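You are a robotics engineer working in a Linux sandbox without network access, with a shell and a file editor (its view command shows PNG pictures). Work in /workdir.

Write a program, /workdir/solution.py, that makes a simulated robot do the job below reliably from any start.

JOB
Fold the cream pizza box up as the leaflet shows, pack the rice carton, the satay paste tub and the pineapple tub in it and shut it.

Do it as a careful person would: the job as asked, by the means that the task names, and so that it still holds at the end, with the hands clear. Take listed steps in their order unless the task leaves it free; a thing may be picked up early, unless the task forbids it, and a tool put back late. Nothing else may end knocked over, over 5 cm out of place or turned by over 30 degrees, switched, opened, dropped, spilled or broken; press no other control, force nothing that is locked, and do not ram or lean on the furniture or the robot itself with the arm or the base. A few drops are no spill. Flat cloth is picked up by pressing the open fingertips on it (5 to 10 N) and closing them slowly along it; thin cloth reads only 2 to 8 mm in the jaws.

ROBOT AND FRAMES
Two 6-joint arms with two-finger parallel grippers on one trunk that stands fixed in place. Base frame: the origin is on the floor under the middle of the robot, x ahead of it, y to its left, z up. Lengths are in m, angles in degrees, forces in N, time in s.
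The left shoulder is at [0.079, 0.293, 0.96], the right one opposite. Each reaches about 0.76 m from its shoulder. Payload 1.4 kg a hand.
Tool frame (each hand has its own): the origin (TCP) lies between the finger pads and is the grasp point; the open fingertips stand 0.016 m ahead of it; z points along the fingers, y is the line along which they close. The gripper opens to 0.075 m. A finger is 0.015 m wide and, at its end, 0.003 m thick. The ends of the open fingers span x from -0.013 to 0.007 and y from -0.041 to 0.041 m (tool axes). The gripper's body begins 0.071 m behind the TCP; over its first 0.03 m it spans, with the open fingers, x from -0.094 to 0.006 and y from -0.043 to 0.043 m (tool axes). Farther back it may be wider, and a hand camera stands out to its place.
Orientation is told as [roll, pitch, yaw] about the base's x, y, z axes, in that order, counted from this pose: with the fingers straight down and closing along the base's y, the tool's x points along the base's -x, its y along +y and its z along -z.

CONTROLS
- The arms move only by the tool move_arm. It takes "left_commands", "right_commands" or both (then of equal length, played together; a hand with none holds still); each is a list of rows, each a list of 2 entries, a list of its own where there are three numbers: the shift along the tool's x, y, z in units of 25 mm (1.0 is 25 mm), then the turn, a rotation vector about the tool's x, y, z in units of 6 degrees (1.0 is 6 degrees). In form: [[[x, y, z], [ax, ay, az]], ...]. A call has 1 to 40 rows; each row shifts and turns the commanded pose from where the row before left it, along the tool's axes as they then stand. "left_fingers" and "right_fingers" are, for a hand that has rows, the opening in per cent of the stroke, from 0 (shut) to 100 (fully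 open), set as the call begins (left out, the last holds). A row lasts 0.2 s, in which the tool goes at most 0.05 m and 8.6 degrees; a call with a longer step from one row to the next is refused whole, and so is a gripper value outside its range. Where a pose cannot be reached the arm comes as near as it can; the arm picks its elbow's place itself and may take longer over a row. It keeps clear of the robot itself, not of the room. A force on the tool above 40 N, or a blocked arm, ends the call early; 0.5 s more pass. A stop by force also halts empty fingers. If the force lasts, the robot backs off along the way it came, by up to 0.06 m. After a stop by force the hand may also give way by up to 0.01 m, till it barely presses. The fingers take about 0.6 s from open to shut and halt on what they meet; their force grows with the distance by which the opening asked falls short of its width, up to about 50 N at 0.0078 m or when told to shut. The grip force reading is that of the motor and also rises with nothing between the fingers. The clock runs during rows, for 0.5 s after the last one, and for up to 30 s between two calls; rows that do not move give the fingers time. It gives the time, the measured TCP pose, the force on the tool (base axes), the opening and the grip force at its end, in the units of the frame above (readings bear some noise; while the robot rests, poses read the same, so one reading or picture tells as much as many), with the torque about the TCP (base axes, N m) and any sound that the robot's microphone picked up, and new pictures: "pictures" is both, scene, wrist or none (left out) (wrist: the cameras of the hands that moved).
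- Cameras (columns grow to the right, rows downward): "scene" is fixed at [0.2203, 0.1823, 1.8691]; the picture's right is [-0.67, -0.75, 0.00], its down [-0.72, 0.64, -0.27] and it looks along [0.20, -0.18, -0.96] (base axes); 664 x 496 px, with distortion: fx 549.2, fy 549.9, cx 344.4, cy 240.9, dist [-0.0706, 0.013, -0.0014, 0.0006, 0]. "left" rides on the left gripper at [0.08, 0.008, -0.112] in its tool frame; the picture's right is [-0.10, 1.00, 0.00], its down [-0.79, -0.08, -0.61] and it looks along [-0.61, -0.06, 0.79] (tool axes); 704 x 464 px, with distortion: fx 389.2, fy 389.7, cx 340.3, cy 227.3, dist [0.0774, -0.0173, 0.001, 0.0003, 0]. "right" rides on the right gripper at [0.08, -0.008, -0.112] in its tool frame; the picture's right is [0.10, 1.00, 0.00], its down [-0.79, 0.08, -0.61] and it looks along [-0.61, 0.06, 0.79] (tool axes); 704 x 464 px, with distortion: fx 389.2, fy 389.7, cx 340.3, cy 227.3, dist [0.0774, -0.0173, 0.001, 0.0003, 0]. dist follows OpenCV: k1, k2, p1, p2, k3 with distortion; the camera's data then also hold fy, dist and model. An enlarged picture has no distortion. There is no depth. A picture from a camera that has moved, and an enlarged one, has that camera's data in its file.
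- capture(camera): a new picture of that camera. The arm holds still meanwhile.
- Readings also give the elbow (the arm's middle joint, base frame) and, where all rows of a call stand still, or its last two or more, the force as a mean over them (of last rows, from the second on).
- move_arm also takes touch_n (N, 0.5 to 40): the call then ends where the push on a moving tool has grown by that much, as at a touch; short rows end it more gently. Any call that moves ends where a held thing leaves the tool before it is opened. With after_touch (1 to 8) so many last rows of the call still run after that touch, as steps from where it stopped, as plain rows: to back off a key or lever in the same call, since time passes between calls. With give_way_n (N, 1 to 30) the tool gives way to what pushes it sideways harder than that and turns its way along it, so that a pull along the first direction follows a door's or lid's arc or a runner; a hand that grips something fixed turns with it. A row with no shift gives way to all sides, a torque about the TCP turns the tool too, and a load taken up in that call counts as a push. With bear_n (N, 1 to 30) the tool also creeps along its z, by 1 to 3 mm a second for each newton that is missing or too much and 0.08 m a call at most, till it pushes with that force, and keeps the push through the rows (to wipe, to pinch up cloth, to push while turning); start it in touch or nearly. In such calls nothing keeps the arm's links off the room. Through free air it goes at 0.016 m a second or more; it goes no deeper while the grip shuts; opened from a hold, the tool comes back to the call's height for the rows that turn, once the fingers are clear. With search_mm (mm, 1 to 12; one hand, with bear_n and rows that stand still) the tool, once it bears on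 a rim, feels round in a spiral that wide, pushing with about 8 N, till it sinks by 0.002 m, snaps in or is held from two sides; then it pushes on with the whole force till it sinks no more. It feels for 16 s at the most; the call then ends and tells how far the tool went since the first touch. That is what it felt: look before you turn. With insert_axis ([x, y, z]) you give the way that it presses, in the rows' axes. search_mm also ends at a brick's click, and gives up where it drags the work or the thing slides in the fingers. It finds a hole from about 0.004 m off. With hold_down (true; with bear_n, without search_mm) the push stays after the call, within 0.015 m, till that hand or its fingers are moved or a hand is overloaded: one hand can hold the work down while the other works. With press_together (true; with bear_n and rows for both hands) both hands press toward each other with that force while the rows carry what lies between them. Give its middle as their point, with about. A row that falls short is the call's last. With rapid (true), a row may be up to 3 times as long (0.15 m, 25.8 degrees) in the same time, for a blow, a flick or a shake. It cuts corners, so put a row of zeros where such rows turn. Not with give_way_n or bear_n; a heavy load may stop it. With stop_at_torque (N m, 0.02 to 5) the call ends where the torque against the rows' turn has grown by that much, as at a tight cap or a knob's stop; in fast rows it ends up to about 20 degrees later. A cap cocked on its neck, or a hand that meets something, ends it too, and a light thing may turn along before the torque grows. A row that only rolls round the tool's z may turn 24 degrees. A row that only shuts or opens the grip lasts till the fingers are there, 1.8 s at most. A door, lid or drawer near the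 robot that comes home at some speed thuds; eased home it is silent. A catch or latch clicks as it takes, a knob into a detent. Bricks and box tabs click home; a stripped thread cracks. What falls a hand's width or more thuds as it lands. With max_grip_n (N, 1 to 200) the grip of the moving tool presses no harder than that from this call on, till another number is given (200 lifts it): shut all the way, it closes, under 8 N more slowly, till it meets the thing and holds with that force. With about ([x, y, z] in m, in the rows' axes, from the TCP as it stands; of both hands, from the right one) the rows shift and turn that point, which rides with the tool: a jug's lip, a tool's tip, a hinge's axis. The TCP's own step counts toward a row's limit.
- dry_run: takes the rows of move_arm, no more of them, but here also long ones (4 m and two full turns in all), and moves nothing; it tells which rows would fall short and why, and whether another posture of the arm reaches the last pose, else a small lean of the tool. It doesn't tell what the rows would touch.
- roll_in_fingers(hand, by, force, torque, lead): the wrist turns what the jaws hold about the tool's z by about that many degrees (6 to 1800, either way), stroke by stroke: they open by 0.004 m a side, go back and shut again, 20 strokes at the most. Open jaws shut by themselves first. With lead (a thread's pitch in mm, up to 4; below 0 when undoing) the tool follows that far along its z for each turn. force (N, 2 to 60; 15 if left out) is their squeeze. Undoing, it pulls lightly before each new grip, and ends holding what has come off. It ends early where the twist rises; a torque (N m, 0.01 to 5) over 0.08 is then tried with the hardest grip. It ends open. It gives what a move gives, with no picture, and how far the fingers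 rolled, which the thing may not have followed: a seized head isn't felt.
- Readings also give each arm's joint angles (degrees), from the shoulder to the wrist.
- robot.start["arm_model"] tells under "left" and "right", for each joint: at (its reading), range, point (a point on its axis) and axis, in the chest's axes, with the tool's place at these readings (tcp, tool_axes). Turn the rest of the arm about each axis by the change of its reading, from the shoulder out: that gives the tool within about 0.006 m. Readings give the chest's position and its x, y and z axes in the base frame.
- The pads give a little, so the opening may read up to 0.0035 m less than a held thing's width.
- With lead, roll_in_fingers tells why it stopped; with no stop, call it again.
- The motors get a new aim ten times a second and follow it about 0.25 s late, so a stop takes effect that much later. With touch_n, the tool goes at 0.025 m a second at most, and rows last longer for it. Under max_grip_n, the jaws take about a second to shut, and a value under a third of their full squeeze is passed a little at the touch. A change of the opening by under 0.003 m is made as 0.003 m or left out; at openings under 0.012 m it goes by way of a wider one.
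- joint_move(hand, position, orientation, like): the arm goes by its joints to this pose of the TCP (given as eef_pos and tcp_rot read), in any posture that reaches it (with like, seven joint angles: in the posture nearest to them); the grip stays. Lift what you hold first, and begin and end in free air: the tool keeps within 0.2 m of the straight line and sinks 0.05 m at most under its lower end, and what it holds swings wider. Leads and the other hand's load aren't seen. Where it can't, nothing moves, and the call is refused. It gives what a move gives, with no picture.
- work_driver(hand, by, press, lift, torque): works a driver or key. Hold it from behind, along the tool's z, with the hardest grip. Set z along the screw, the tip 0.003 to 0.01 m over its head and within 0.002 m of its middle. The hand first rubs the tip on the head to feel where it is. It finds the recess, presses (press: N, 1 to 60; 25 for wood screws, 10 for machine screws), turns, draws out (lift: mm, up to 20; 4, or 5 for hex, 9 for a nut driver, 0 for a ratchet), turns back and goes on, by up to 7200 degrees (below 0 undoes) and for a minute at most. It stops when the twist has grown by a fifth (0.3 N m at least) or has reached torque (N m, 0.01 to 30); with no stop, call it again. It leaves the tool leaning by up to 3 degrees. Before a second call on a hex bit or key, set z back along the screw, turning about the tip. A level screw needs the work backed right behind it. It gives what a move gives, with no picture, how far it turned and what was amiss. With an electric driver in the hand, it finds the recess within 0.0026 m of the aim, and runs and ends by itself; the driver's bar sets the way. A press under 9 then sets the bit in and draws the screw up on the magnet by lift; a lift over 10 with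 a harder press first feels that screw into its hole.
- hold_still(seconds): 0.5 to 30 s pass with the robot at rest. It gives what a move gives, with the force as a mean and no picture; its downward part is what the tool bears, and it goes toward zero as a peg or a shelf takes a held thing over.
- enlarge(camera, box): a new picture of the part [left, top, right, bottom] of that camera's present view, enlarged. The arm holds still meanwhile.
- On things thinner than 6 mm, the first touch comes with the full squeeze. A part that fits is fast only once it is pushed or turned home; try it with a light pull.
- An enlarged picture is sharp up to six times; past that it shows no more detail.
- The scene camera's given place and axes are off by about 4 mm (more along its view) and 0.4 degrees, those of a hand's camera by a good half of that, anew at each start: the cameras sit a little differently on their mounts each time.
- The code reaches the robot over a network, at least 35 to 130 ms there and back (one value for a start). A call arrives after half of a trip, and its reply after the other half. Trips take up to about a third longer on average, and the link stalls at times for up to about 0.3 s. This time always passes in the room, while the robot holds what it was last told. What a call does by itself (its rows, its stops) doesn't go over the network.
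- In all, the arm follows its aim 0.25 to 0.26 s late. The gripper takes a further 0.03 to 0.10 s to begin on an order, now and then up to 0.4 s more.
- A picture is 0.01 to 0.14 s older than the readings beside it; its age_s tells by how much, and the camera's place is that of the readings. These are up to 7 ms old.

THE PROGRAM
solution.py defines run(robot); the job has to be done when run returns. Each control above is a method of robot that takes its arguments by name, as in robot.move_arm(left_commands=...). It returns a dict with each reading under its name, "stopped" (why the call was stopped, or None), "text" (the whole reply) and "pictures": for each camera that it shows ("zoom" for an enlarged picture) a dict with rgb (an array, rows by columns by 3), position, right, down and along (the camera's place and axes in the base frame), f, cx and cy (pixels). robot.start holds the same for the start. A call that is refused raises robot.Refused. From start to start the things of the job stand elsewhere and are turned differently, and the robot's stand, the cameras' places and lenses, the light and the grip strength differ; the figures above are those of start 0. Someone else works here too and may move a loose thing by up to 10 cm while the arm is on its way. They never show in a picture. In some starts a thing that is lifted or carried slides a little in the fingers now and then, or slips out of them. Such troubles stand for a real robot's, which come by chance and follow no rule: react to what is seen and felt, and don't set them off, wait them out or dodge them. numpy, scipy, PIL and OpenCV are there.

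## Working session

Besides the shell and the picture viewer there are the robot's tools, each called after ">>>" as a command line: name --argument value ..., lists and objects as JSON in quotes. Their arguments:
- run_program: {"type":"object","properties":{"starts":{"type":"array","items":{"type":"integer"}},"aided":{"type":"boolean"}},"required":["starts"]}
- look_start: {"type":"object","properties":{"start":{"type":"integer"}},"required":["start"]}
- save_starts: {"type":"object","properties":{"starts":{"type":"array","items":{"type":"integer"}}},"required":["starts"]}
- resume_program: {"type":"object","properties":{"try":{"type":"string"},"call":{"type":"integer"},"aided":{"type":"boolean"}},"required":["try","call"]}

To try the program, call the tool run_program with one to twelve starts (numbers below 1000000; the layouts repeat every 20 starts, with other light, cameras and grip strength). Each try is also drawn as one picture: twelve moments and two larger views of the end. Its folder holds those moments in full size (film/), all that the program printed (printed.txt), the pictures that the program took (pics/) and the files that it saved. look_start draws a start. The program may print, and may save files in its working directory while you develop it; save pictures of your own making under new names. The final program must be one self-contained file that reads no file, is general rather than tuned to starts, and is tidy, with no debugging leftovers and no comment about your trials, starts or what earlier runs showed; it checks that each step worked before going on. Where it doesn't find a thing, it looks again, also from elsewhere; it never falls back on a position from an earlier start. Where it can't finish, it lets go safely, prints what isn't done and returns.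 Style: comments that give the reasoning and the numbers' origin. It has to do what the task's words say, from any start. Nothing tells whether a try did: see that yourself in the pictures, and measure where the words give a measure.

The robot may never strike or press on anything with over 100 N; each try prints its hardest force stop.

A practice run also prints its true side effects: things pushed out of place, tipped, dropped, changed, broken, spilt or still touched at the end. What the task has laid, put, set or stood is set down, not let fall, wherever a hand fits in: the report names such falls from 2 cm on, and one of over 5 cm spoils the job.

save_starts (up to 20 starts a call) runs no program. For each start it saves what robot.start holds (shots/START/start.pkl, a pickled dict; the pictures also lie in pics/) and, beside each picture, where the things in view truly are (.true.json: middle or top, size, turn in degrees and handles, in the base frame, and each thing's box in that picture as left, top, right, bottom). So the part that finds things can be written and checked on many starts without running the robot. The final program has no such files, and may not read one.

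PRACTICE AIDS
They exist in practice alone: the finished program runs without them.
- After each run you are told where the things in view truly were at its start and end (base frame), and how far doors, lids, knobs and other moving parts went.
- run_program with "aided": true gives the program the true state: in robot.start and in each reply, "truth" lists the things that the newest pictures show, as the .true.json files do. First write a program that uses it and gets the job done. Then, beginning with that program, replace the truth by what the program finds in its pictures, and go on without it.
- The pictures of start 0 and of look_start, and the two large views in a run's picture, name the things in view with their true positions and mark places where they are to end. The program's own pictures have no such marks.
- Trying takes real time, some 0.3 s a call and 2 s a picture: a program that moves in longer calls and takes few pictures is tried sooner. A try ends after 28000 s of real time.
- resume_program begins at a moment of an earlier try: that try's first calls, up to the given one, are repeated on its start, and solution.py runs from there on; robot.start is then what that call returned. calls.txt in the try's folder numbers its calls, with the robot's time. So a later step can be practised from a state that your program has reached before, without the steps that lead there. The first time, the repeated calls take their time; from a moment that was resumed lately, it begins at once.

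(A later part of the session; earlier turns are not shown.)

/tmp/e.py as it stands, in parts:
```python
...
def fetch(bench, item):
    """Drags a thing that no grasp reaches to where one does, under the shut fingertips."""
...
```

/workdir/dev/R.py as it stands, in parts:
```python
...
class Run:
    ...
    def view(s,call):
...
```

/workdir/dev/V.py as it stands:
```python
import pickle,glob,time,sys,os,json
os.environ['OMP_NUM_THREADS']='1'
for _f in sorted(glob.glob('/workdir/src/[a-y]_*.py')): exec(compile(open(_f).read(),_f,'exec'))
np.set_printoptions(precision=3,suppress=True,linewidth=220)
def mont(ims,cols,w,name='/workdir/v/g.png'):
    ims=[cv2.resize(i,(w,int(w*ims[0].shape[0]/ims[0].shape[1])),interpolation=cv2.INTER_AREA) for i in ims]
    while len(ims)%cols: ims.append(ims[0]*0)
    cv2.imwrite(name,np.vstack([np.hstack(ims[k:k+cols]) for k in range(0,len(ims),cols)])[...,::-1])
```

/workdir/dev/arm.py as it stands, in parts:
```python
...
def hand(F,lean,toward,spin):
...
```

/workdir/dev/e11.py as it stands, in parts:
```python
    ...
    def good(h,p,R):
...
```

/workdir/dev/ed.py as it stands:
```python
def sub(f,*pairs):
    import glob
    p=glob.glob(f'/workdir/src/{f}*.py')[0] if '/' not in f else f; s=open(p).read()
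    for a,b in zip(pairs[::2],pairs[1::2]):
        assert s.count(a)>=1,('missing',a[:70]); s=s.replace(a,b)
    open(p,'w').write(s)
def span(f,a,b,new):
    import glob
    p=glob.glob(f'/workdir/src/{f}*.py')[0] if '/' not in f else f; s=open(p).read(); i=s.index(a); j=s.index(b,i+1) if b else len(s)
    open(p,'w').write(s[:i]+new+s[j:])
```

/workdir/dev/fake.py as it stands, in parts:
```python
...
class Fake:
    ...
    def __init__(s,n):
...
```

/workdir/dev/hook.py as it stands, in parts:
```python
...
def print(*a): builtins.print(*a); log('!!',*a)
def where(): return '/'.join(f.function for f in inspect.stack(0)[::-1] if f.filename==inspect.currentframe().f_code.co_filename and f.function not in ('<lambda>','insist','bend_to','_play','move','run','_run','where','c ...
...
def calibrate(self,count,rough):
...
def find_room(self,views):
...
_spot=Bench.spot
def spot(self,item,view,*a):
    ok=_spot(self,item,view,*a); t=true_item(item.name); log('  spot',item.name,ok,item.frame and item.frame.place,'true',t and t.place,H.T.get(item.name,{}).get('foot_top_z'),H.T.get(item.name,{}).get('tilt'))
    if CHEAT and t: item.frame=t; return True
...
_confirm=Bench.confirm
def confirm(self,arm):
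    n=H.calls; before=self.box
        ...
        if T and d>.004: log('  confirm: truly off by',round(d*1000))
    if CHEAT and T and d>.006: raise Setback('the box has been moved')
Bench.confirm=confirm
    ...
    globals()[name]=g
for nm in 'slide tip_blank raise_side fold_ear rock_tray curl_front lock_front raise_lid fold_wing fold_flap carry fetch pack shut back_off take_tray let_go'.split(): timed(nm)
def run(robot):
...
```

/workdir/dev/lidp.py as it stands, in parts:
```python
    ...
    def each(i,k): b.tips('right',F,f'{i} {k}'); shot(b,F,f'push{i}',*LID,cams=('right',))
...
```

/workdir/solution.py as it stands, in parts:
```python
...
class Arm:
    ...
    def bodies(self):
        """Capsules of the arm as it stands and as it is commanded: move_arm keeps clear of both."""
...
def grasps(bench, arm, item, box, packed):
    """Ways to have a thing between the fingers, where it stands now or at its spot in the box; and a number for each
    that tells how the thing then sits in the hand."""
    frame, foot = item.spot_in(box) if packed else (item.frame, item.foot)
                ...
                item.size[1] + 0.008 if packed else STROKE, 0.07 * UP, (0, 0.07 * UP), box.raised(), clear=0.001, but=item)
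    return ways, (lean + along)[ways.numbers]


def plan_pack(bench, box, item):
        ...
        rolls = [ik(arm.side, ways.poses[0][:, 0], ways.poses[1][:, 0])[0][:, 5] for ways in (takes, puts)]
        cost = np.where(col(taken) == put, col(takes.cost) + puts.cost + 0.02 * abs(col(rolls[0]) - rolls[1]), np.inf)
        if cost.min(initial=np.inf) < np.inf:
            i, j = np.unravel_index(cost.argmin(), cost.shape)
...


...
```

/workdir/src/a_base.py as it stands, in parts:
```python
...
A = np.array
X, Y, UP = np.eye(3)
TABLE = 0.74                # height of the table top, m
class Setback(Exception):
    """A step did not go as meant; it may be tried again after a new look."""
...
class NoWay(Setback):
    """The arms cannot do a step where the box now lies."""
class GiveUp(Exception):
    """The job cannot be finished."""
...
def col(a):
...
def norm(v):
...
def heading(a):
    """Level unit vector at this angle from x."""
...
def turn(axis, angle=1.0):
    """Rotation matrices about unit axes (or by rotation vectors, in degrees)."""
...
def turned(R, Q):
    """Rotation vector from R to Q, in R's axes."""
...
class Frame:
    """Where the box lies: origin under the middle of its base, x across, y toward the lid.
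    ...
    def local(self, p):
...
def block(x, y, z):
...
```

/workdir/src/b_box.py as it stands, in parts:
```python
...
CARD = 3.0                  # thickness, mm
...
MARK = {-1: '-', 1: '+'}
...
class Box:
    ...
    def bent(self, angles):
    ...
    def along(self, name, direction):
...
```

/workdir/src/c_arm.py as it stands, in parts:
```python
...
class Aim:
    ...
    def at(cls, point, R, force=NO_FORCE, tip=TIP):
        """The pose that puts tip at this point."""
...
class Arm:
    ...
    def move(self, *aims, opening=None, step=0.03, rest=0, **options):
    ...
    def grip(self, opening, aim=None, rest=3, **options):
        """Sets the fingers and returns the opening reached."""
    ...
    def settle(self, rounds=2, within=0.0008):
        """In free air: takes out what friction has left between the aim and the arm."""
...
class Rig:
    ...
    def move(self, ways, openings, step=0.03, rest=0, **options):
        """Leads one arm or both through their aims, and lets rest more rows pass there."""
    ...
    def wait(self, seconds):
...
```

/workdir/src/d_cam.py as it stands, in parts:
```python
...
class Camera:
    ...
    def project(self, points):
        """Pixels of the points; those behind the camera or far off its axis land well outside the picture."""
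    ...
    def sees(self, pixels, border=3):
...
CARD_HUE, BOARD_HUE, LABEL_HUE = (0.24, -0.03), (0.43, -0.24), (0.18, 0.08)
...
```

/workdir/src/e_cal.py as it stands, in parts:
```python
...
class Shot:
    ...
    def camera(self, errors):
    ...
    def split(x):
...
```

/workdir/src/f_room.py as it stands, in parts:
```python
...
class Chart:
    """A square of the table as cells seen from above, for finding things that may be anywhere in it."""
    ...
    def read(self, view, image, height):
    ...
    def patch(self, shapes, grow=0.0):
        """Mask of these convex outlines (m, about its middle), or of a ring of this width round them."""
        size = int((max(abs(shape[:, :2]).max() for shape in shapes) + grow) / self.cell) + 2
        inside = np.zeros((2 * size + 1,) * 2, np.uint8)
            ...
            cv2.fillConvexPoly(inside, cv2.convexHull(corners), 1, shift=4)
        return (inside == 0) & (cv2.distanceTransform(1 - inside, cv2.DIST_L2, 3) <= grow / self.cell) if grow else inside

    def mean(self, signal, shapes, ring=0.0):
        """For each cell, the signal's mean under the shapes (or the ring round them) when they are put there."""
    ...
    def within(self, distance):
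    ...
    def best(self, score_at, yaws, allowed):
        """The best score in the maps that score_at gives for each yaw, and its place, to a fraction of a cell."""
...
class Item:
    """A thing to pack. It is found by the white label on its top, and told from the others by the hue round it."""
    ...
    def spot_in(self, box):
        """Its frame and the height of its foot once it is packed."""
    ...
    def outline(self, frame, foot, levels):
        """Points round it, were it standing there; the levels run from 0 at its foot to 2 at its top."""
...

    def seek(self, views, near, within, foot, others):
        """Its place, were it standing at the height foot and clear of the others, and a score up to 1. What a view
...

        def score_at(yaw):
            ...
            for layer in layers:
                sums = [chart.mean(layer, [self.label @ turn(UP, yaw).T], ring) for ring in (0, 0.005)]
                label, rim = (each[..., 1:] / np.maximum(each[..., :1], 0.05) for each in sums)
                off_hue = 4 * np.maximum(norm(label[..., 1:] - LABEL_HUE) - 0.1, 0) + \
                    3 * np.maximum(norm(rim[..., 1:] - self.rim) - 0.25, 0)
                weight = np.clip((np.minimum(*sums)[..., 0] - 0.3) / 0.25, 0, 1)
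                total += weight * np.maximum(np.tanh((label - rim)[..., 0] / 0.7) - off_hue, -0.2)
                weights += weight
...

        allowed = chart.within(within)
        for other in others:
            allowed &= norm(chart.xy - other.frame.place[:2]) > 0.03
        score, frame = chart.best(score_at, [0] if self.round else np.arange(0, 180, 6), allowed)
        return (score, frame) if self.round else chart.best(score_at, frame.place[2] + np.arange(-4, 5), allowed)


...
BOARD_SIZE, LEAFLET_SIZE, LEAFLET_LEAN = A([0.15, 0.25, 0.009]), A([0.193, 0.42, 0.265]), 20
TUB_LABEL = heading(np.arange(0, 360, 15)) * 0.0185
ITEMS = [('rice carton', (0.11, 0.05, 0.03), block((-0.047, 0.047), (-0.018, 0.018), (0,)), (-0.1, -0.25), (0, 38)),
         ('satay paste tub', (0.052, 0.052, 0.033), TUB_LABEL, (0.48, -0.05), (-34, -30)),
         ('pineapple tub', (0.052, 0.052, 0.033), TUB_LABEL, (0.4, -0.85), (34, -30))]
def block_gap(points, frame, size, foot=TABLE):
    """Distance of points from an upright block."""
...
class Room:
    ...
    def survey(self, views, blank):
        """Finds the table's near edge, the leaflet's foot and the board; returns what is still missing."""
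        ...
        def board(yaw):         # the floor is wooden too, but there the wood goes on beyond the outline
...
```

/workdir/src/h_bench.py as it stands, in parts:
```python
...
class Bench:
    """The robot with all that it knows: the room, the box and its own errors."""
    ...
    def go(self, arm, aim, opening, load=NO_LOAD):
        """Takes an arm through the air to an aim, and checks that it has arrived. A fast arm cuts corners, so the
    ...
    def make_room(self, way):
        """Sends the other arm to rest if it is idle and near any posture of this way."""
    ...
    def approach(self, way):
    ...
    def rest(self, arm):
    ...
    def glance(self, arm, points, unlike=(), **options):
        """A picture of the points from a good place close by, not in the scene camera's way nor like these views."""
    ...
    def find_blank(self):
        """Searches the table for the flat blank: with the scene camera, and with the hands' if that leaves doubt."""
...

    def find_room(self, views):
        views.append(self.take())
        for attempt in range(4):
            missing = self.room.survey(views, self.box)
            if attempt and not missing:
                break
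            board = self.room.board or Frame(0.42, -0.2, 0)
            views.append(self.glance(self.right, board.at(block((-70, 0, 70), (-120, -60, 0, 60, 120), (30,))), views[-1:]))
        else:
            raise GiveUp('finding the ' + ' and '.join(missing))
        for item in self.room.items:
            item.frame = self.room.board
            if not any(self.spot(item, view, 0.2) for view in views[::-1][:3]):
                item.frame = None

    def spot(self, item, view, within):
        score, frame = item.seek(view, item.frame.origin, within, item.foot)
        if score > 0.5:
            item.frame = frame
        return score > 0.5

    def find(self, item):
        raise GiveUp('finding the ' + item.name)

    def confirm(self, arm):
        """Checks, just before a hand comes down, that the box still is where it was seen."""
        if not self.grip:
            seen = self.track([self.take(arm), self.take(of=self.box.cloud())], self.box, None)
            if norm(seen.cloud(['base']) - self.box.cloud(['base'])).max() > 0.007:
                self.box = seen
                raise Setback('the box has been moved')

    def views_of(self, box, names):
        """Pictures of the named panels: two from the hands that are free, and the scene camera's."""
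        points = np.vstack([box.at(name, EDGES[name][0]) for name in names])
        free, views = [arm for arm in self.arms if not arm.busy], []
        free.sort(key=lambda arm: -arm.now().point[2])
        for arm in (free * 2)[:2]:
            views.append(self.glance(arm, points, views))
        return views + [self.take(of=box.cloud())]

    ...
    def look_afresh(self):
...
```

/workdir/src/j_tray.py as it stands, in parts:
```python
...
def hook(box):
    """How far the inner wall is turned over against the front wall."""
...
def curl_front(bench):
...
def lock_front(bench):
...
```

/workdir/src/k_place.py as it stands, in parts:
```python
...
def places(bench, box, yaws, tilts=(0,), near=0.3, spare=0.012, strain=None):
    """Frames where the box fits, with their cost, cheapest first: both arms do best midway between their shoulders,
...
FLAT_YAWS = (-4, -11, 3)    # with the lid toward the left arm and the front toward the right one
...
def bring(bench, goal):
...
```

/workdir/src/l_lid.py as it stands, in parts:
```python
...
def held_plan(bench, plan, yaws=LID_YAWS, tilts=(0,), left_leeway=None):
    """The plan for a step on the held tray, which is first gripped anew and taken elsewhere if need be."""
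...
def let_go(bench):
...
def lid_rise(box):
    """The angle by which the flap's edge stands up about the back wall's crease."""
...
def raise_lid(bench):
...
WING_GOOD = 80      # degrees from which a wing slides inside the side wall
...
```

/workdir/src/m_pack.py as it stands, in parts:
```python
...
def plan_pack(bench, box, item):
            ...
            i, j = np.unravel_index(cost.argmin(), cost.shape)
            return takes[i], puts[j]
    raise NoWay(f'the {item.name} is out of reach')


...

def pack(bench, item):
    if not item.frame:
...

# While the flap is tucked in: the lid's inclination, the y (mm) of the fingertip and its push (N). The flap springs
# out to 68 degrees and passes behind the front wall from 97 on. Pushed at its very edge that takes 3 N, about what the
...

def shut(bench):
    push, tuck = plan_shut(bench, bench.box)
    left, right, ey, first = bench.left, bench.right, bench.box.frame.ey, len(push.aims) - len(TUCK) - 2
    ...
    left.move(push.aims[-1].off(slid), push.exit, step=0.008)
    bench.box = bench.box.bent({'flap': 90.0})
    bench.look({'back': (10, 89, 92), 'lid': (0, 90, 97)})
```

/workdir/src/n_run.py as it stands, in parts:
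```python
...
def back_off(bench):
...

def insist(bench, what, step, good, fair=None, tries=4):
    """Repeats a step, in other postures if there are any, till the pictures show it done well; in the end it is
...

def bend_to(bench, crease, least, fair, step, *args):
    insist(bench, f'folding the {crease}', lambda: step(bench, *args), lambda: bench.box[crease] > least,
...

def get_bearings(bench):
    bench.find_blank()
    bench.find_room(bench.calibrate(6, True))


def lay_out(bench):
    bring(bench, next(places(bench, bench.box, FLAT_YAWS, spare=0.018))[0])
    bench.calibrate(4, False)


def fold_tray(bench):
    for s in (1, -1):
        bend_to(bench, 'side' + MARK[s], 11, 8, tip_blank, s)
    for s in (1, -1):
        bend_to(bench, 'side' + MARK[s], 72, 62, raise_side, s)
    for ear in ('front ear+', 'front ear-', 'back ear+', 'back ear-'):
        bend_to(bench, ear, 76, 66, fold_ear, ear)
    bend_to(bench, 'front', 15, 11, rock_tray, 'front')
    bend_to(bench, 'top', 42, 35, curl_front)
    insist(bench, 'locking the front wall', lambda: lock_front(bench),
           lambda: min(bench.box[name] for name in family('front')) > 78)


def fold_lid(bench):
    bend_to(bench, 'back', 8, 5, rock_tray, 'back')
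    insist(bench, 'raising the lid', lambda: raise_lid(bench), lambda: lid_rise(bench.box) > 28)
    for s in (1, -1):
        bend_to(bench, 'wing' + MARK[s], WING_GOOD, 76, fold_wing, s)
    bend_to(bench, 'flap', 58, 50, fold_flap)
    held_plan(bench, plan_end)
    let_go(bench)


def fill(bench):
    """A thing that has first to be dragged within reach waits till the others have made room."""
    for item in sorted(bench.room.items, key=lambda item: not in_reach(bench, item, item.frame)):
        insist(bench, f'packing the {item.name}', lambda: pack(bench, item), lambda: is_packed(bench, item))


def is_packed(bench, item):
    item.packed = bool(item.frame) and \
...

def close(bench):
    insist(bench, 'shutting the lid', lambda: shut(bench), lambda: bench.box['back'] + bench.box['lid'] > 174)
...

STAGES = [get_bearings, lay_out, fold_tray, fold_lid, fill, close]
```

```bash
cd /workdir; cat > /tmp/e1.py <<'E'
exec(open('/workdir/dev/ed.py').read())
sub('f_',"* 0.0185\n","* 0.0205\n","block((-0.047, 0.047), (-0.018, 0.018), (0,))","block((-0.05, 0.05), (-0.018, 0.018), (0,))",
'''                sums = [chart.mean(layer, [self.label @ turn(UP, yaw).T], ring) for ring in (0, 0.005)]
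''','''                sums = [chart.mean(layer, [self.label @ turn(UP, yaw).T], ring) for ring in (-0.005, 0.005)]
''',
'''        """Mask of these convex outlines (m, about its middle), or of a ring of this width round them."""
        size = int((max(abs(shape[:, :2]).max() for shape in shapes) + grow) / self.cell) + 2''',
'''        """Mask of these convex outlines (m, about its middle), or of a ring of this width round them (below nil: just
        within them)."""
        size = int((max(abs(shape[:, :2]).max() for shape in shapes) + abs(grow)) / self.cell) + 2''',
'''        return (inside == 0) & (cv2.distanceTransform(1 - inside, cv2.DIST_L2, 3) <= grow / self.cell) if grow else inside
''','''        if not grow:
            return inside
        depth = cv2.distanceTransform(inside if grow < 0 else 1 - inside, cv2.DIST_L2, 3)
        return (depth > 0) & (depth <= abs(grow) / self.cell)
''',"np.tanh((label - rim)[..., 0] / 0.7)","np.tanh((label - rim)[..., 0] / 0.8)")
E
python3 /tmp/e1.py; python3 /tmp/t4.py 093 089_start11 089_start18 089_start19 089_start2 2>&1 | cut -c5-
```

```text
start13 903 r pack rice seen 0.5 s 0.73 d 9,3,-0 | sata seen 0.1 s 0.00 d 38,-12 | pine seen 1.0 s 0.14 d 4,6
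start13 922 r pack rice seen 0.5 s 0.72 d 2,-1,-1
start13 924 r pack sata seen 1.0 s 0.77 d 1,1 | pine seen 0.8 s 0.51 d 0,1
start13 933 r confir rice seen 0.8 s 0.70 d -31,2,-2
start13 934 z confir rice seen 1.0 s 0.40 d 29,33,-89
start13 943 r pack rice seen 0.5 s 0.66 d -4,-0,1 | sata seen 1.0 s 0.75 d 0,-1
start13 946 r pack pine seen 1.0 s 0.20 d 2,2
start13 955 r confir rice seen 0.5 s 0.71 d 3,3,1
start13 956 z confir rice seen 1.0 s 0.33 d -32,33,-87 | sata seen 1.0 s 0.42 d -1,1
start13 965 r pack rice seen 0.5 s 0.74 d 2,3,2 | pine seen 1.0 s 0.18 d 0,1
start11 37 r visit rice seen 0.5 s 0.27 d -1,3,-2 | sata seen 0.9 s 0.82 d 2,4 | pine seen 1.0 s 0.23 d 1,2
start11 39 r visit rice seen 0.8 s 0.54 d 0,1,1 | sata seen 1.0 s 0.62 d 2,7 | pine seen 1.0 s 0.05 d 1,2
start18 39 r visit rice seen 0.2 s 0.20 d -5,2,1 | sata seen 0.8 s 0.66 d -6,5 | pine seen 0.9 s 0.37 d -5,0
start18 41 r visit rice seen 0.5 s 0.47 d -4,-6,-1 | sata seen 1.0 s 0.68 d -1,-4 | pine seen 1.0 s -0.04 d -1,-5
start19 38 r visit rice seen 0.2 s 0.00 d -14,37,-84 | sata seen 1.0 s 0.67 d -4,6 | pine seen 1.0 s 0.36 d -2,3
start19 40 r visit rice seen 0.5 s 0.45 d 2,-0,-1 | sata seen 1.0 s 0.77 d -4,1
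start19 42 r visit rice seen 0.2 s 0.00 d -14,37,-84 | sata seen 1.0 s 0.78 d -4,3
start19 44 r visit rice seen 0.5 s 0.00 d -14,37,-84 | sata seen 1.0 s 0.74 d -3,2
start2 38 r visit rice seen 0.8 s 0.34 d -4,3,-0 | sata seen 1.0 s 0.72 d -10,8 | pine seen 1.0 s -0.20 d -8,39
start2 40 r visit rice seen 0.8 s 0.45 d -17,5,-1 | sata seen 1.0 s 0.80 d 0,7 | pine seen 0.8 s 0.26 d -1,3
start2 42 r visit rice seen 0.5 s 0.37 d -24,3,-0 | sata seen 1.0 s 0.78 d -7,8 | pine seen 1.0 s -0.20 d -8,39
start2 44 r visit rice seen 0.8 s 0.46 d -5,3,-0 | sata seen 0.7 s 0.77 d -0,4 | pine seen 1.0 s 0.01 d -3,5
```

```bash
cd /workdir; cat > /tmp/t7.py <<'E'
import sys; exec(open('/workdir/dev/R.py').read())
D=[]
for name in '093 089_start11 089_start18 089_start19 089_start2 089_start3 089_start9 089_start6'.split():
    r=Run(name)
    for c,rec in r.views.items():
        if not rec.get('items') or not any(w in rec['tag'] for w in ('pack','find_room')): continue
        v=r.view(c)
        for k,it in enumerate(Item(*i) for i in ITEMS):
            if it.name not in rec['items']: continue
            place,(foot,top),tilt,stamp=rec['items'][it.name]
            if stamp!=c or foot>TABLE+.015: continue
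            F=Frame(*place); px=v.camera.project(F.at(1000*block((-.04,-.02,0,.02,.04) if k==0 else (-.015,0,.015),(-.015,0,.015),(0,)))+UP*(top-TABLE)); seen=(v.camera.sees(px)&(v.read(v.open,px)>.5)).mean()
            if seen<.55: continue
            chart=Chart(F.origin+[.011,-.007,0],.05+.07,.002)
            D.append((k,F,chart,chart.read(v,np.dstack([v.open,v.light+v.hue[...,1],v.hue])*col(v.open),top),name+':'+str(c)))
pickle.dump([(k,F.place,ch.middle,l,n) for k,F,ch,l,n in D],open('/tmp/items.pkl','wb')); print(len(D))
E
python3 /tmp/t7.py; cat > /tmp/t8.py <<'E'
import sys; exec(open('/workdir/dev/V.py').read())
D=pickle.load(open('/tmp/items.pkl','rb'))
def seek(it,chart,layer,band,sat,hl,rr):
    def score_at(yaw):
        shape=[it.label@turn(UP,yaw).T]
        sums=[chart.mean(layer,shape,ring) for ring in (0,-.005,rr)]
        label,edge,rim=(e[...,1:]/np.maximum(e[...,:1],.05) for e in sums)
        off=4*np.maximum(norm(label[...,1:]-LABEL_HUE)-hl,0)+3*np.maximum(norm(rim[...,1:]-it.rim)-.25,0)
        w=np.clip((np.minimum(sums[0],sums[2])[...,0]-.3)/.25,0,1)
        return w*np.maximum(np.tanh(((1-band)*label+band*edge-rim)[...,0]/sat)-off,-.2)
    al=chart.within(.05); s,f=chart.best(score_at,[0] if it.round else np.arange(0,180,6),al)
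    return (s,f) if it.round else chart.best(score_at,f.place[2]+np.arange(-4,5),al)
for lab,tub,band,sat,hl,rr in eval(sys.argv[1]):
    its=[Item(*i) for i in ITEMS]; its[0].label=block((-lab,lab),(-.0175,.0175),(0,)); its[1].label=its[2].label=heading(np.arange(0,360,15))*tub
    E=[[],[],[]]
    for k,pl,mid,layer,n in D:
        s,f=seek(its[k],Chart(mid,.12,.002),layer,band,sat,hl,rr); d=Frame(*pl).local(f.origin); E[k].append((s,abs(d[0]),abs(d[1]),norm(d[:2])))
    print(lab,tub,band,sat,hl,rr,*[f'| smin {A(e)[:,0].min():.2f} p20 {np.percentile(A(e)[:,0],20):.2f} err {A(e)[:,3].mean():.1f} max {A(e)[:,3].max():.0f}' for e in E])
E
python3 /tmp/t8.py "[(.047,.0185,0,.7,.1,.005),(.049,.0195,0,.7,.1,.005),(.049,.0195,.5,.7,.12,.005),(.049,.019,.5,.7,.14,.006),(.049,.019,.3,.7,.14,.006),(.048,.0185,.5,.7,.12,.006)]"
```

```text
57
0.047 0.0185 0 0.7 0.1 0.005 | smin 0.79 p20 0.81 err 5.9 max 11 | smin 0.74 p20 0.77 err 5.7 max 13 | smin 0.29 p20 0.84 err 5.7 max 11
0.049 0.0195 0 0.7 0.1 0.005 | smin 0.78 p20 0.81 err 5.1 max 10 | smin 0.71 p20 0.83 err 5.9 max 13 | smin 0.47 p20 0.77 err 5.1 max 11
0.049 0.0195 0.5 0.7 0.12 0.005 | smin 0.78 p20 0.81 err 5.2 max 11 | smin 0.73 p20 0.81 err 5.7 max 13 | smin 0.42 p20 0.81 err 5.2 max 11
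0.049 0.019 0.5 0.7 0.14 0.006 | smin 0.77 p20 0.82 err 4.9 max 12 | smin 0.73 p20 0.84 err 5.5 max 13 | smin 0.40 p20 0.88 err 5.9 max 12
0.049 0.019 0.3 0.7 0.14 0.006 | smin 0.78 p20 0.83 err 5.0 max 12 | smin 0.74 p20 0.85 err 5.8 max 13 | smin 0.43 p20 0.88 err 6.0 max 12
0.048 0.0185 0.5 0.7 0.12 0.006 | smin 0.79 p20 0.82 err 4.8 max 11 | smin 0.72 p20 0.84 err 5.7 max 13 | smin 0.35 p20 0.87 err 5.8 max 12
```

```bash
cd /workdir; cat > /tmp/e1.py <<'E'
exec(open('/workdir/dev/ed.py').read())
sub('f_',"* 0.0205\n","* 0.019\n","block((-0.05, 0.05), (-0.018, 0.018), (0,))","block((-0.049, 0.049), (-0.0175, 0.0175), (0,))",
"for ring in (-0.005, 0.005)]","for ring in (0, 0.005)]",
'''round them (below nil: just
        within them)."""''','''round them."""''',"+ abs(grow)) / self.cell) + 2","+ grow) / self.cell) + 2",
'''        if not grow:
            return inside
        depth = cv2.distanceTransform(inside if grow < 0 else 1 - inside, cv2.DIST_L2, 3)
        return (depth > 0) & (depth <= abs(grow) / self.cell)
''','''        beyond = cv2.distanceTransform(1 - inside, cv2.DIST_L2, 3) * self.cell
        return (inside == 0) & (beyond <= grow) if grow else inside
''',"[..., 0] / 0.8)","[..., 0] / 0.7)","LABEL_HUE) - 0.1, 0)","LABEL_HUE) - 0.13, 0)")
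span('h_','    def find_room(self, views):','    def confirm(self','''    def find_room(self, views):
        """Surveys the room in these views and in more from the right hand, and notes where the things stand."""
        views.append(self.take())
        for attempt in range(4):
            missing = self.room.survey(views, self.box)
            if attempt and not missing:
                break
            area = (self.room.board or Frame(0.42, -0.2, 0)).at(block((-70, 0, 70), (-120, -60, 0, 60, 120), (30,)))
            views.append(self.glance(self.right, area, views[-1:]))
        else:
            raise GiveUp('finding the ' + ' and the '.join(missing))
        views = [views[-1], self.take(of=self.room.board.at(block((-120, 120), (-170, 170), (0,))))]
        for item in self.room.items:
            if not any(self.spot(item, view, self.room.board, 0.2) for view in views[::-1]):
                self.find(item)

    def footing(self, frame):
        """The height of what a thing at this place stands on."""
        if block_gap(frame.origin + 0.001 * UP, self.room.board, BOARD_SIZE) < 0:
            return TABLE + BOARD_SIZE[2]
        return TABLE + CARD / 1000 * (abs(self.box.frame.local(frame.origin)[:2]).max() < 85)

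    def spot(self, item, view, near, within):
        """Looks for a thing in a view, and notes its place if it is seen."""
        others = [other for other in self.room.items if other.frame and other is not item]
        for reach in (within, 0.015):       # what it stands on is known only once it has been found
            foot = self.footing(near)
            score, near = item.seek(view, near.origin, reach, foot, others)
        if score > 0.5:     # a label scores 0.7 to 0.95
            item.frame, item.foot = near, foot
        return score > 0.5

    def find(self, item):
        """Searches all round the board and the box for a thing, with the scene camera and then with the hands'."""
        item.frame, places = None, [self.room.board, self.box.frame]
        middle = Frame(*np.mean([place.origin[:2] for place in places], 0), 0)
        for arm in self.arms:
            self.rest(arm)
        view = self.take(of=middle.at(block((-250, 250), (-330, 330), (0,))))
        if self.spot(item, view, middle, 0.4):
            return
        for arm, place in zip((self.right, self.right, self.right, self.left), places + [middle, self.box.frame]):
            area = place.at(block((-120, 0, 120), (-120, 0, 120), (30,)))
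            if self.spot(item, self.glance(arm, area, reach=(0.28, 0.45)), place, 0.25):
                return
        raise GiveUp('finding the ' + item.name)

''')
span('f_','    def seek(self, views','        allowed = chart.within(within)\n        for other','''    def seek(self, view, near, within, foot, others):
        """Its place, were it standing at the height foot and clear of the others, and a score up to 1. What the view
        does not show counts neither for nor against a place."""
        chart = Chart(near, within + 0.07, 0.002)
        layers = chart.read(view, np.dstack([view.open, view.light + view.hue[..., 1], view.hue]) * col(view.open),
                            foot + self.size[2])

        def score_at(yaw):      # of the label and of the rim round it: the share in sight, the blue light and the hue
            sums = [chart.mean(layers, [self.label @ turn(UP, yaw).T], ring) for ring in (0, 0.005)]
            label, rim = (each[..., 1:] / np.maximum(each[..., :1], 0.05) for each in sums)
            off_hue = 4 * np.maximum(norm(label[..., 1:] - LABEL_HUE) - 0.13, 0) + \\
                3 * np.maximum(norm(rim[..., 1:] - self.rim) - 0.25, 0)
            in_view = np.clip((np.minimum(*sums)[..., 0] - 0.25) / 0.2, 0, 1)
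            return in_view * (np.tanh((label - rim)[..., 0] / 0.7) - off_hue)

''')
sub('f_','''        allowed = chart.within(within)
        for other in others:
            allowed &= norm(chart.xy - other.frame.place[:2]) > 0.03
''','''        allowed = chart.within(within)
        for other in others if within > 0.03 else ():
            allowed &= norm(chart.xy - other.frame.place[:2]) > 0.028
''')
span('m_','def pack(bench, item):','# While the flap is tucked','''def hover_over(bench, item):
    """Brings a hand over a thing; its camera has the last word on where that is. Returns how to take and put it."""
    for _ in range(4):
        if not item.frame:
            bench.find(item)
        if not in_reach(bench, item, item.frame):
            fetch(bench, item)
        take, before = plan_pack(bench, bench.box, item)[0], item.frame
        bench.approach(take)
        if not bench.spot(item, bench.take(take.arm), before, 0.05):
            item.frame = None
        elif norm(item.frame.origin - before.origin) < 0.015:
            take, put = plan_pack(bench, bench.box, item)
            arm = take.arm
            if norm(turned(arm.aim.R, take.hover.R)) > 12 or norm(arm.aim.p - take.hover.p) > 0.04:
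                bench.approach(take)
            return take, put
    raise Setback(f'the {item.name} was not where it had been seen')


def carry_over(bench, item, put, load):
    """Takes a thing over its spot in the box, also if the box is moved meanwhile. Returns the way to put it."""
    for _ in range(3):
        bench.go(put.arm, put.hover, item.size[1], load)
        with suppress(Moved):
            bench.confirm(put.arm)
            return put
        puts, seats = grasps(bench, put.arm, item, bench.box, True)
        if put.seat not in seats:
            break
        seat, put = put.seat, puts[np.where(seats == put.seat, puts.cost, np.inf).argmin()]
        put.seat = seat
    raise NoWay(f'the {item.name} cannot be put in from here')


def pack(bench, item):
    if not can_finish(bench):
        park(bench)
    take, put = hover_over(bench, item)
    arm, aim, place = take.arm, take.aims[0], (item.frame, item.foot)
    load = (item.outline(*place, (0, 2)) - aim.p) @ aim.R
    bench.make_room(put)
    arm.move(aim.off(0.033 * UP))
    arm.settle()
    arm.move(aim, step=0.01)
    arm.settle(1)
    if abs(arm.grip(0.0, max_grip_n=15) - item.size[1]) > 0.007:
        raise Setback(f'the {item.name} is not between the fingers')
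    item.frame, bench.carrier = None, arm
    arm.move(take.exit, step=0.02)
    try:
        put, place = carry_over(bench, item, put, load), item.spot_in(bench.box)
    except NoWay as setback:        # so it goes back to where it stood
        print(setback)
        put = take
        bench.go(arm, take.hover, item.size[1], load)
    aim = put.aims[0]
    arm.move(aim.off(0.05 * UP))
    arm.settle()
    arm.move(aim.off(0.004 * UP), step=0.01)
    arm.settle(1)
    arm.move(aim.off(force=-2 * UP), step=0.004)
    arm.grip(float(arm.read('finger_gap')) + 0.008, aim.off(), 2, max_grip_n=200)
    (item.frame, item.foot), bench.carrier = place, None
    arm.move(put.exit, step=0.015)
    if not bench.spot(item, bench.take(arm), item.frame, 0.04):
        bench.find(item)


''')
sub('m_','''            return takes[i], puts[j]
''','''            take, way = takes[i], puts[j]
            way.seat = put[j]
            return take, way
''','''def shut(bench):
''','''def can_finish(bench):
    with suppress(NoWay):
        return bool(plan_end(bench, bench.box, None))
    return False


def park(bench):
    """Stands the tray where it can be packed and shut. What is in it goes along."""
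    held_plan(bench, plan_end)
    let_go(bench)
    for item in bench.room.items:
        if item.packed:
            item.frame = item.spot_in(bench.box)[0]


def shut(bench):
    if not can_finish(bench):
        park(bench)
''',"""    bench.box = bench.box.bent({'flap': 90.0})
""","""    bench.rig.wait(5)       # a lid that is not held springs open slowly
    bench.box = bench.box.bent({'flap': 90.0})
""")
sub('h_',"raise Setback('the box has been moved')","raise Moved('the box has been moved')")
span('n_','def insist(','def bend_to(','''def insist(bench, what, step, good=None, fair=None, tries=4):
    """Repeats a step, in other postures if there are any, till it has run through and what is seen or heard tells
    that it is done well; in the end it is enough if it is done fairly."""
    upset = done = False
    for attempt in range(tries + 1):
        for arm in bench.arms:
            arm.shunned, arm.used = arm.shunned + arm.used if attempt else [], []
        try:
            if upset:
                back_off(bench)
                if bench.sightings:     # before they are calibrated, the hands' cameras cannot measure the box
                    bench.look_afresh()
            upset = False
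            if good() if good else done:
                return
            if attempt < tries:
                step()
                done = True
        except Setback as setback:
            print(f'{what}: {setback}')
            upset = True
    if upset or not (fair and fair()):
        raise GiveUp(what)


''')
span('n_','def get_bearings(','def is_packed(','''def get_bearings(bench):
    def step():
        bench.find_blank()
        bench.find_room(bench.calibrate(6, True))

    insist(bench, 'finding the blank and what lies round it', step)


def lay_out(bench):
    def step():
        bring(bench, next(places(bench, bench.box, FLAT_YAWS, spare=0.018))[0])
        bench.calibrate(4, False)

    insist(bench, 'laying the blank out', step)


def fold_tray(bench):
    for s in (1, -1):
        bend_to(bench, 'side' + MARK[s], 11, 8, tip_blank, s)
    for s in (1, -1):
        bend_to(bench, 'side' + MARK[s], 72, 62, raise_side, s)
    for ear in ('front ear+', 'front ear-', 'back ear+', 'back ear-'):
        bend_to(bench, ear, 76, 66, fold_ear, ear)
    bend_to(bench, 'front', 15, 11, rock_tray, 'front')
    insist(bench, 'rolling the front wall over', lambda: curl_front(bench), lambda: hook(bench.box) > 43,
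           lambda: hook(bench.box) > 36)
    insist(bench, 'locking the front wall', lambda: lock_front(bench), lambda: bench.rig.clicks >= 2,
           lambda: bench.rig.clicks >= 1)       # each of the two tabs clicks home


def fold_lid(bench):
    bend_to(bench, 'back', 8, 5, rock_tray, 'back')
    insist(bench, 'raising the lid', lambda: raise_lid(bench), lambda: lid_rise(bench.box) > 28)
    for s in (1, -1):
        bend_to(bench, 'wing' + MARK[s], WING_GOOD, 76, fold_wing, s)
    bend_to(bench, 'flap', 58, 50, fold_flap)
    insist(bench, 'setting the tray down', lambda: park(bench))


def fill(bench):
    """A thing that has first to be dragged within reach waits till the others have made room."""
    for item in sorted(bench.room.items, key=lambda item: not in_reach(bench, item, item.frame)):
        insist(bench, f'packing the {item.name}', lambda: pack(bench, item), lambda: is_packed(bench, item, 72),
               lambda: is_packed(bench, item, 79))


''')
span('n_','def is_packed(','def close(','''def is_packed(bench, item, within):
    """Whether all of the thing stands within so many mm of the box's middle; the walls are at 80."""
    item.packed = bool(item.frame) and \\
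        abs(bench.box.frame.local(item.outline(item.frame, item.foot, (0,)))[:, :2]).max() < within
    return item.packed


''')
sub('n_','''fill, close]
''','''fill, close]


def run(robot):
    bench = Bench(robot)
    try:
        for stage in STAGES:
            stage(bench)
    except (GiveUp, Setback, robot.Refused) as failure:
        print(f'Not done: {failure}, and all that comes after it.')
        back_off(bench)
''')
sub('/workdir/dev/hook.py','''def spot(self,item,view,*a):
    ok=_spot(self,item,view,*a)''','''def spot(self,item,view,*a):
    ok=_spot(self,item,view,*a)''',"raise Setback('the box has been moved')","raise Moved('the box has been moved')","fetch pack shut","fetch pack park shut")
E
python3 /tmp/e1.py; grep -n -A3 '^class .*\(Exception\|Setback\|NoWay\)' src/a_base.py; cat src/i_ways.py
```

```text
26:class Setback(Exception):
27-    """A step did not go as meant; it may be tried again after a new look."""
28-
29-
30:class LostHold(Setback):
31-    """What the fingers held has left them."""
32-
33-
34:class OutOfReach(Setback):
35-    """An arm has not got to where it was sent, though it has touched nothing."""
36-
37-
38:class NoWay(Setback):
39-    """The arms cannot do a step where the box now lies."""
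40-
41-
42:class GiveUp(Exception):
43-    """The job cannot be finished."""
44-
45-


# ------------------------------------------------------------------------------------ choosing hands and postures
# Each step says where a fingertip has to go and how hard it has to push. Which hand does it, and how that hand is
# turned, is chosen among some thousand candidates, since two hands at one small box leave little room.

def upright_hands(frame, leans, towards, spins, places=(0,)):
    """Tool axes with the camera's side toward spin, leaned toward a direction; with the lean and place of each."""
    lean, toward, spin, place = grid(leans, towards, spins, places)
    keep = (lean > 0) | (toward == towards[0])
    lean, toward, spin, place = lean[keep], toward[keep] + frame.place[2], spin[keep] + frame.place[2], place[keep]
    return turn(heading(toward + 90), lean) @ axes(-UP, heading(spin)), lean, place.astype(int)


class Pads:
    """Candidate postures in which one finger's pad faces along the level direction d.

    tilt: how far the fingers point along d; lean: how far the hand leans aside, camera low; place: a free number.
    """

    def __init__(self, d, opening, tilts, leans, places=(0,), sides=(-1, 1)):
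        self.tilt, self.lean, side, self.place = grid(tilts, leans, sides, places)
        z, x = d * col(sind(self.tilt)) - UP * col(cosd(self.tilt)), col(side) * np.cross(UP, d)
        c, s = col(cosd(self.lean)), col(sind(self.lean))
        self.R = axes(z * c - x * s, x * c + z * s)
        self.tip = np.c_[0.005 * np.sign(self.lean), -np.sign(self.R[:, :, 1] @ d) * opening / 2, 0.015 + 0 * side]


class Way:
    """One arm's part in a step: it comes through the air to hover, works through the aims and ends at exit."""

    def __init__(self, arm, opening, aims, cost, bodies):
        self.arm, self.opening, self.cost, self.bodies = arm, opening, cost, bodies
        self.hover, *self.aims, self.exit = aims


class Ways:
    """Of the candidates (first axis) for leading the tool point tip through points (second axis), those that the arm
    can go, cheapest first.

    It begins at enter from the first point, and ends at leave[1] from point number leave[0]. card: points of the
    box that the hand has to keep clear of, except within spare of the tip. but: an item that it may touch.
    """

    def __init__(self, arm, room, R, tip, points, forces, cost, opening=0.0, enter=0.03 * UP, leave=(0, 0.03 * UP),
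                 card=NO_LOAD, spare=0.0, clear=0.003, but=None):
        shape = len(R), points.shape[-2], 3
        rows = np.r_[0, :shape[1], leave[0]]
        R = np.broadcast_to(R if R.ndim == 4 else R[:, None], shape + (3,))[:, rows]
        tip, points, forces = (np.broadcast_to(v, shape)[:, rows] for v in (tip[..., None, :], points, forces))
        points[:, 0] += enter
        points[:, -1] += leave[1]
        forces[:, [0, -1]] = 0
        p = points - apply(R, tip)
        q, margin = ik(arm.side, p, R)
        low = (p[..., 2:] + R[..., 2, :] @ HAND_CORNERS.T).min((1, 2)) - TABLE
        i = np.flatnonzero((margin.min(1) > 5) & (low > 0.012))
        posture = Posture(arm.side, q[i])
        pushed = arm.as_read(q[i]) + posture.pull(forces[i], tip[i])
        beyond = Posture(arm.side, pushed)
        margin = np.minimum(margin[i], np.minimum(pushed - Q_MIN, Q_MAX - pushed).min(-1) + 3).min(1)
        offset = norm(beyond.p - p[i]).max(1)
        bodies = np.stack([posture.capsules(opening), beyond.capsules(opening)], 1)
        tight = body_gap(bodies).min((1, 2))
        cost = (cost + np.zeros(len(p)))[i] + 0.3 * np.maximum(15 - margin, 0) + 30 * offset + \
            250 * np.maximum(0.015 - tight, 0) + sum(3 * (abs(q[i, 1] - old).max(1) < 15) for old in arm.shunned)
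        k = np.flatnonzero((margin > 5) & (offset < FARTHEST) & (tight > 0.003))
        k = k[np.argsort(cost[k])][:1200]
        k = k[(room.gap(beads(bodies[k, 0]), but) - BEAD_RADIUS).min((1, 2)) > 0.004]
        for part in np.array_split(card[np.argsort(-card[:, 2])], len(card) // 150 + 1):
            for j in range(1, shape[1] + 1):
                at = i[k], j
                k = k[hand_gap(p[at], R[at], opening, part, tip[at], spare) > clear]
        self.arm, self.opening, self.cost, self.bodies, self.numbers = arm, opening, cost[k], bodies[k], i[k]
        self.poses = [v[i[k]] for v in (p, R, forces, tip)]

    def __getitem__(self, k):
        aims = [Aim(*v) for v in zip(*(v[k] for v in self.poses))]
        return Way(self.arm, self.opening, aims, self.cost[k], self.bodies[k])


def pair(options, together=False):
    """The cheapest two ways, one for each arm, that keep apart: by 12 mm if possible.

    The second arm stands at its one aim while the first works, unless they move together.
    """
    best, found = 40, None
    for first, second in options:
        last = first.bodies.shape[2] - 1
        rows = sorted(range(last + 1), key=lambda j: j not in (last - 1, last // 2))
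        checks = [(kind, j, j if together else 1) for j in rows for kind in (0, 1)] + [(0, last, -1)]
        for w, own in enumerate(first.cost[:20]):
            left, gap = np.arange(len(second.cost)), np.ones(len(second.cost))
            for kind, j, k in checks + [(None,) * 3]:
                cost = own + second.cost[left] + 1000 * np.maximum(0.012 - gap, 0)
                keep = (cost < best) & (gap > 0.002)
                left, gap, cost = left[keep], gap[keep], cost[keep]
                if not len(left):
                    break
                if kind is None:
                    best, found = cost.min(), (first[w], second[left[cost.argmin()]])
                    found[0].cost = best
                else:
                    gap = np.minimum(gap, arms_gap(second.bodies[left, kind, k], first.bodies[w, kind, j]))
    if not found:
        raise NoWay('the two hands find no room')
    return found


def cheapest(*options):
    options = [ways for ways in options if len(ways.cost)]
    if not options:
        raise NoWay('no posture reaches')
    return min(options, key=lambda ways: ways.cost[0])[0]


def holds(arm, room, frame, spots, force, card, leans=(0, 15, 30, 45)):
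    """Ways to hold the box down with shut fingertips at one of the spots: x, y (mm) and a cost."""
    R, lean, place = upright_hands(frame, leans, range(0, 360, 45), range(0, 360, 30), range(len(spots)))
    x, y, cost = A(spots, float)[place].T
    return Ways(arm, room, R, TIP, frame.at(np.c_[x, y, CARD + 0 * x])[:, None], force, cost + 0.02 * lean,
                card=thinned(card[card[:, 2] > TABLE + 0.005], 0.006), clear=0.005)


@contextmanager
def held_down(bench, hold):
    """One hand presses the box on the table for as long as the other works."""
    arm, aim = hold.arm, hold.aims[0]
    bench.approach(hold)
    bench.confirm(arm)
    arm.move(aim.off(0.008 * UP))
    arm.settle()
    arm.move(aim.off(), aim.off(force=-5 * UP), step=0.004)
    arm.move(aim, step=0.01)
    with bench.staying(arm):
        yield
    arm.move(aim.off(force=-2 * UP), hold.exit, step=0.012)


def catch_edge(bench, way, out, flat):
    """Sets a fingertip down beside a cut edge, on the table if the card lies flat, and brings its pad to bear on it."""
    arm, aim, down = way.arm, way.aims[0], -2.0 * UP * flat
    bench.approach(way)
    beside = out * ((way.hover.p - aim.p) @ out)
    arm.move(aim.off(beside + 0.008 * UP))
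    arm.settle()
    arm.move(aim.off(beside), aim.off(beside, down), step=0.003)
    arm.move(aim.off(force=aim.force + down), step=0.004)


def ease_back(way, to, out):
    """Lets the card spring back slowly as far as aim number to, and leaves it sideways."""
    aims = [aim.off(force=aim.force / 2) for aim in way.aims[:to:-1]]
    way.arm.move(*aims, way.aims[to].off(AWAY * out), way.exit, step=0.02)


BESIDE, AWAY = 0.009, 0.018     # m from an edge at which a finger comes down and goes up: over twice the aiming error
LEANS = (0, 15, 30, 42)
```

```bash
cd /workdir; cat > /tmp/e1.py <<'E'
exec(open('/workdir/dev/ed.py').read())
sub('a_','''class GiveUp(''','''class Moved(Setback):
    """The box is no longer where it was seen."""


class GiveUp(''')
sub('i_','''    def __init__(self, arm, opening, aims, cost, bodies):
        self.arm, self.opening, self.cost, self.bodies = arm, opening, cost, bodies''','''    def __init__(self, arm, opening, aims, cost, bodies, number):
        self.arm, self.opening, self.cost, self.bodies, self.number = arm, opening, cost, bodies, number''',"self.cost[k], self.bodies[k])","self.cost[k], self.bodies[k], self.numbers[k])")
sub('m_','''            take, way = takes[i], puts[j]
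            way.seat = put[j]
            return take, way
''','''            return takes[i], puts[j]
''',"    return ways, (lean + along)[ways.numbers]\n","    return ways, lean + along\n",
'''and a number for each
    that tells how the thing then sits in the hand."""''','''and for each candidate
    a number that tells how the thing then sits in the hand."""''',
'''        cost = np.where(col(taken) == put, col(takes.cost) + puts.cost + 0.02 * abs(col(rolls[0]) - rolls[1]), np.inf)
''','''        cost = col(takes.cost) + puts.cost + 0.02 * abs(col(rolls[0]) - rolls[1])
        cost[col(taken[takes.numbers]) != put[puts.numbers]] = np.inf
''','''        if put.seat not in seats:
            break
        seat, put = put.seat, puts[np.where(seats == put.seat, puts.cost, np.inf).argmin()]
        put.seat = seat
''','''        alike = np.flatnonzero(seats[puts.numbers] == seats[put.number])
        if not len(alike):
            break
        put = puts[alike[0]]
''')
span('n_','def fill(','def is_packed(','''def fill(bench):
    """A thing that has first to be dragged within reach waits till the others have made room. When all are in, they
    are looked over once more."""
    items = sorted(bench.room.items, key=lambda item: not in_reach(bench, item, item.frame))
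    for last_round in (False, True):
        for item in items:
            insist(bench, f'packing the {item.name}', lambda: pack(bench, item), lambda: is_packed(bench, item, 73),
                   lambda: is_packed(bench, item, 79), 1 if last_round and item.packed else 4)
        if not last_round:
            insist(bench, 'looking the things over', lambda: look_over(bench))


def look_over(bench):
    view = bench.glance(bench.right, bench.box.frame.at(block((-70, 0, 70), (-70, 0, 70), (35,))))
    bench.confirm(bench.right)
    for item in bench.room.items:
        bench.spot(item, view, bench.box.frame, 0.2)
        is_packed(bench, item, 79)


''')
E
python3 /tmp/e1.py; cat dev/mk; dev/mk; python3 -c "import ast;ast.parse(open('/workdir/solution.py').read())"; (timeout 900 python3 dev/fake.py 0 2>&1 | tail -15); cat dev/fake.py | head -40 | cut -c1-220
```

```text
#!/usr/bin/env python3
# mk [cheat=1] [until=N] [from=NNN_startS:call] [plain=1]
import sys,glob,pickle,base64,py_compile
o=dict(a.split('=') for a in sys.argv[1:]); s=''.join(open(f).read() for f in sorted(glob.glob('/workdir/src/[a-y]_*.py')))
if not o.get('plain'):
    state=None
    if 'from' in o:
        d,c=o['from'].split(':'); d=glob.glob(f'/workdir/runs/{d}')[0]; f=open(d+'/rec.pkl','rb')
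        while True:
            try: r=pickle.load(f)
            except EOFError: break
            if r['kind']=='state' and r['call']==int(c): state=base64.b64encode(r['data']).decode()
        assert state
    s+=open('/workdir/dev/hook.py').read()+f"CHEAT={o.get('cheat',0)}\nUNTIL={o.get('until',99)}\nSTATE={state!r}\nFILM={1 if o.get('film')=='1' else o.get('film',0)!r}\n"
    if 'extra' in o: s+=open(o['extra']).read()
open('/workdir/solution.py','w').write(s); py_compile.compile('/workdir/solution.py',doraise=True); print(len(s.splitlines()),'lines')
2957 lines
== 0 FAIL lay_out AttributeError 'Dummy' object has no attribute 'read' sim 73 cpu 3 calls 29 pics 15
get_bearings t=45 cpu=1;slide [440, 180, -4, 0];^^^^^^^^^^^^^^^^^^^^^^^^^^^^^^^^^^^^^^^^^^^^^^^^^^^^^^^^^^^^^^^^^^^^^^^^^^^
  File "/workdir/src/d_cam.py", line 124, in in_sight
    seen = view.camera.sees(pixels, 6) & (view.read(view.open, pixels) > 0.5) & (points[..., 2] > TABLE - 0.003)
                                          ^^^^^^^^^
AttributeError: 'Dummy' object has no attribute 'read'
# offline harness: perfect kinematics, looks return the expected angles
exec(open('/workdir/dev/V.py').read()); exec(open('/workdir/dev/lay.py').read())
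import inspect,traceback
class Fake:
    class Refused(Exception): pass
    def __init__(s,n):
        s.start=pickle.load(open(f'/workdir/shots/{n}/start.pkl','rb')); s.r=dict(s.start); s.t=0; s.calls=0; s.pics=0; s.worst=1; s.notes=[]
        s.pose={h:(A(s.r[h+'_eef_pos']),Rotation.from_euler('xyz',s.r[h+'_tcp_rot'],degrees=True).as_matrix()@DOWN) for h in SIDE}
    def rep(s,dt):
        s.t+=dt+.1; s.calls+=1; s.r=dict(s.r,t=s.t,text='',stopped=None)
        for h,(p,R) in s.pose.items():
            s.r[h+'_eef_pos']=p; s.r[h+'_tcp_rot']=Rotation.from_matrix(R@DOWN).as_euler('xyz',degrees=True)
        return s.r
    def move_arm(s,**k):
        n=0; P={}
        for h in SIDE:
            rows=k.get(h+'_commands'); P[h]=[s.pose[h]]
            if rows:
                n=len(rows); assert 0<n<=40
                for a,b in rows:
                    assert norm(A(a))*.025<=.05 and norm(A(b))*6<=8.6,(a,b)
                    p,R=s.pose[h]; s.pose[h]=(p+R@A(a)*.025,R@turn(A(b)*6)); P[h].append(s.pose[h])
                if h+'_fingers' in k: s.r[h+'_finger_gap']=k[h+'_fingers']*STROKE/100
        C={}
        for h in SIDE:
            q,m=ik(SIDE[h],A([p for p,R in P[h]]),A([R for p,R in P[h]])); C[h]=Posture(SIDE[h],q).capsules(s.r[h+'_finger_gap'])
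            if m.min()<-1.8: s.notes.append(f'{where()} {h} margin {m.min():.1f}')
            if body_gap(C[h]).min()<-.002: s.notes.append(f'{where()} {h} trunk {body_gap(C[h]).min():.3f}')
        g=arms_gap(C['left'],C['right']).min()
        if g<0: s.notes.append(f'{where()} arms {g:.3f}')
        return s.rep(.2*n+.5)
    def joint_move(s,hand,position,orientation,like): return s.rep(1)
    def hold_still(s,seconds): return s.rep(seconds)
def where(): return '/'.join(f.function for f in inspect.stack()[::-1] if '/src/' in f.filename and f.function not in ('<lambda>','insist','bend_to','_play','move'))
class Dummy: pass
def take(self,arm=None,of=None):
    v=Dummy(); self.rig.robot.pics+=1; self.rig.robot.t+=.1
    v.camera=carried(self.mounts[arm],(np.zeros(3),np.eye(3)),arm.read_pose()) if arm else self.scene
    return v
Bench.take=take
```

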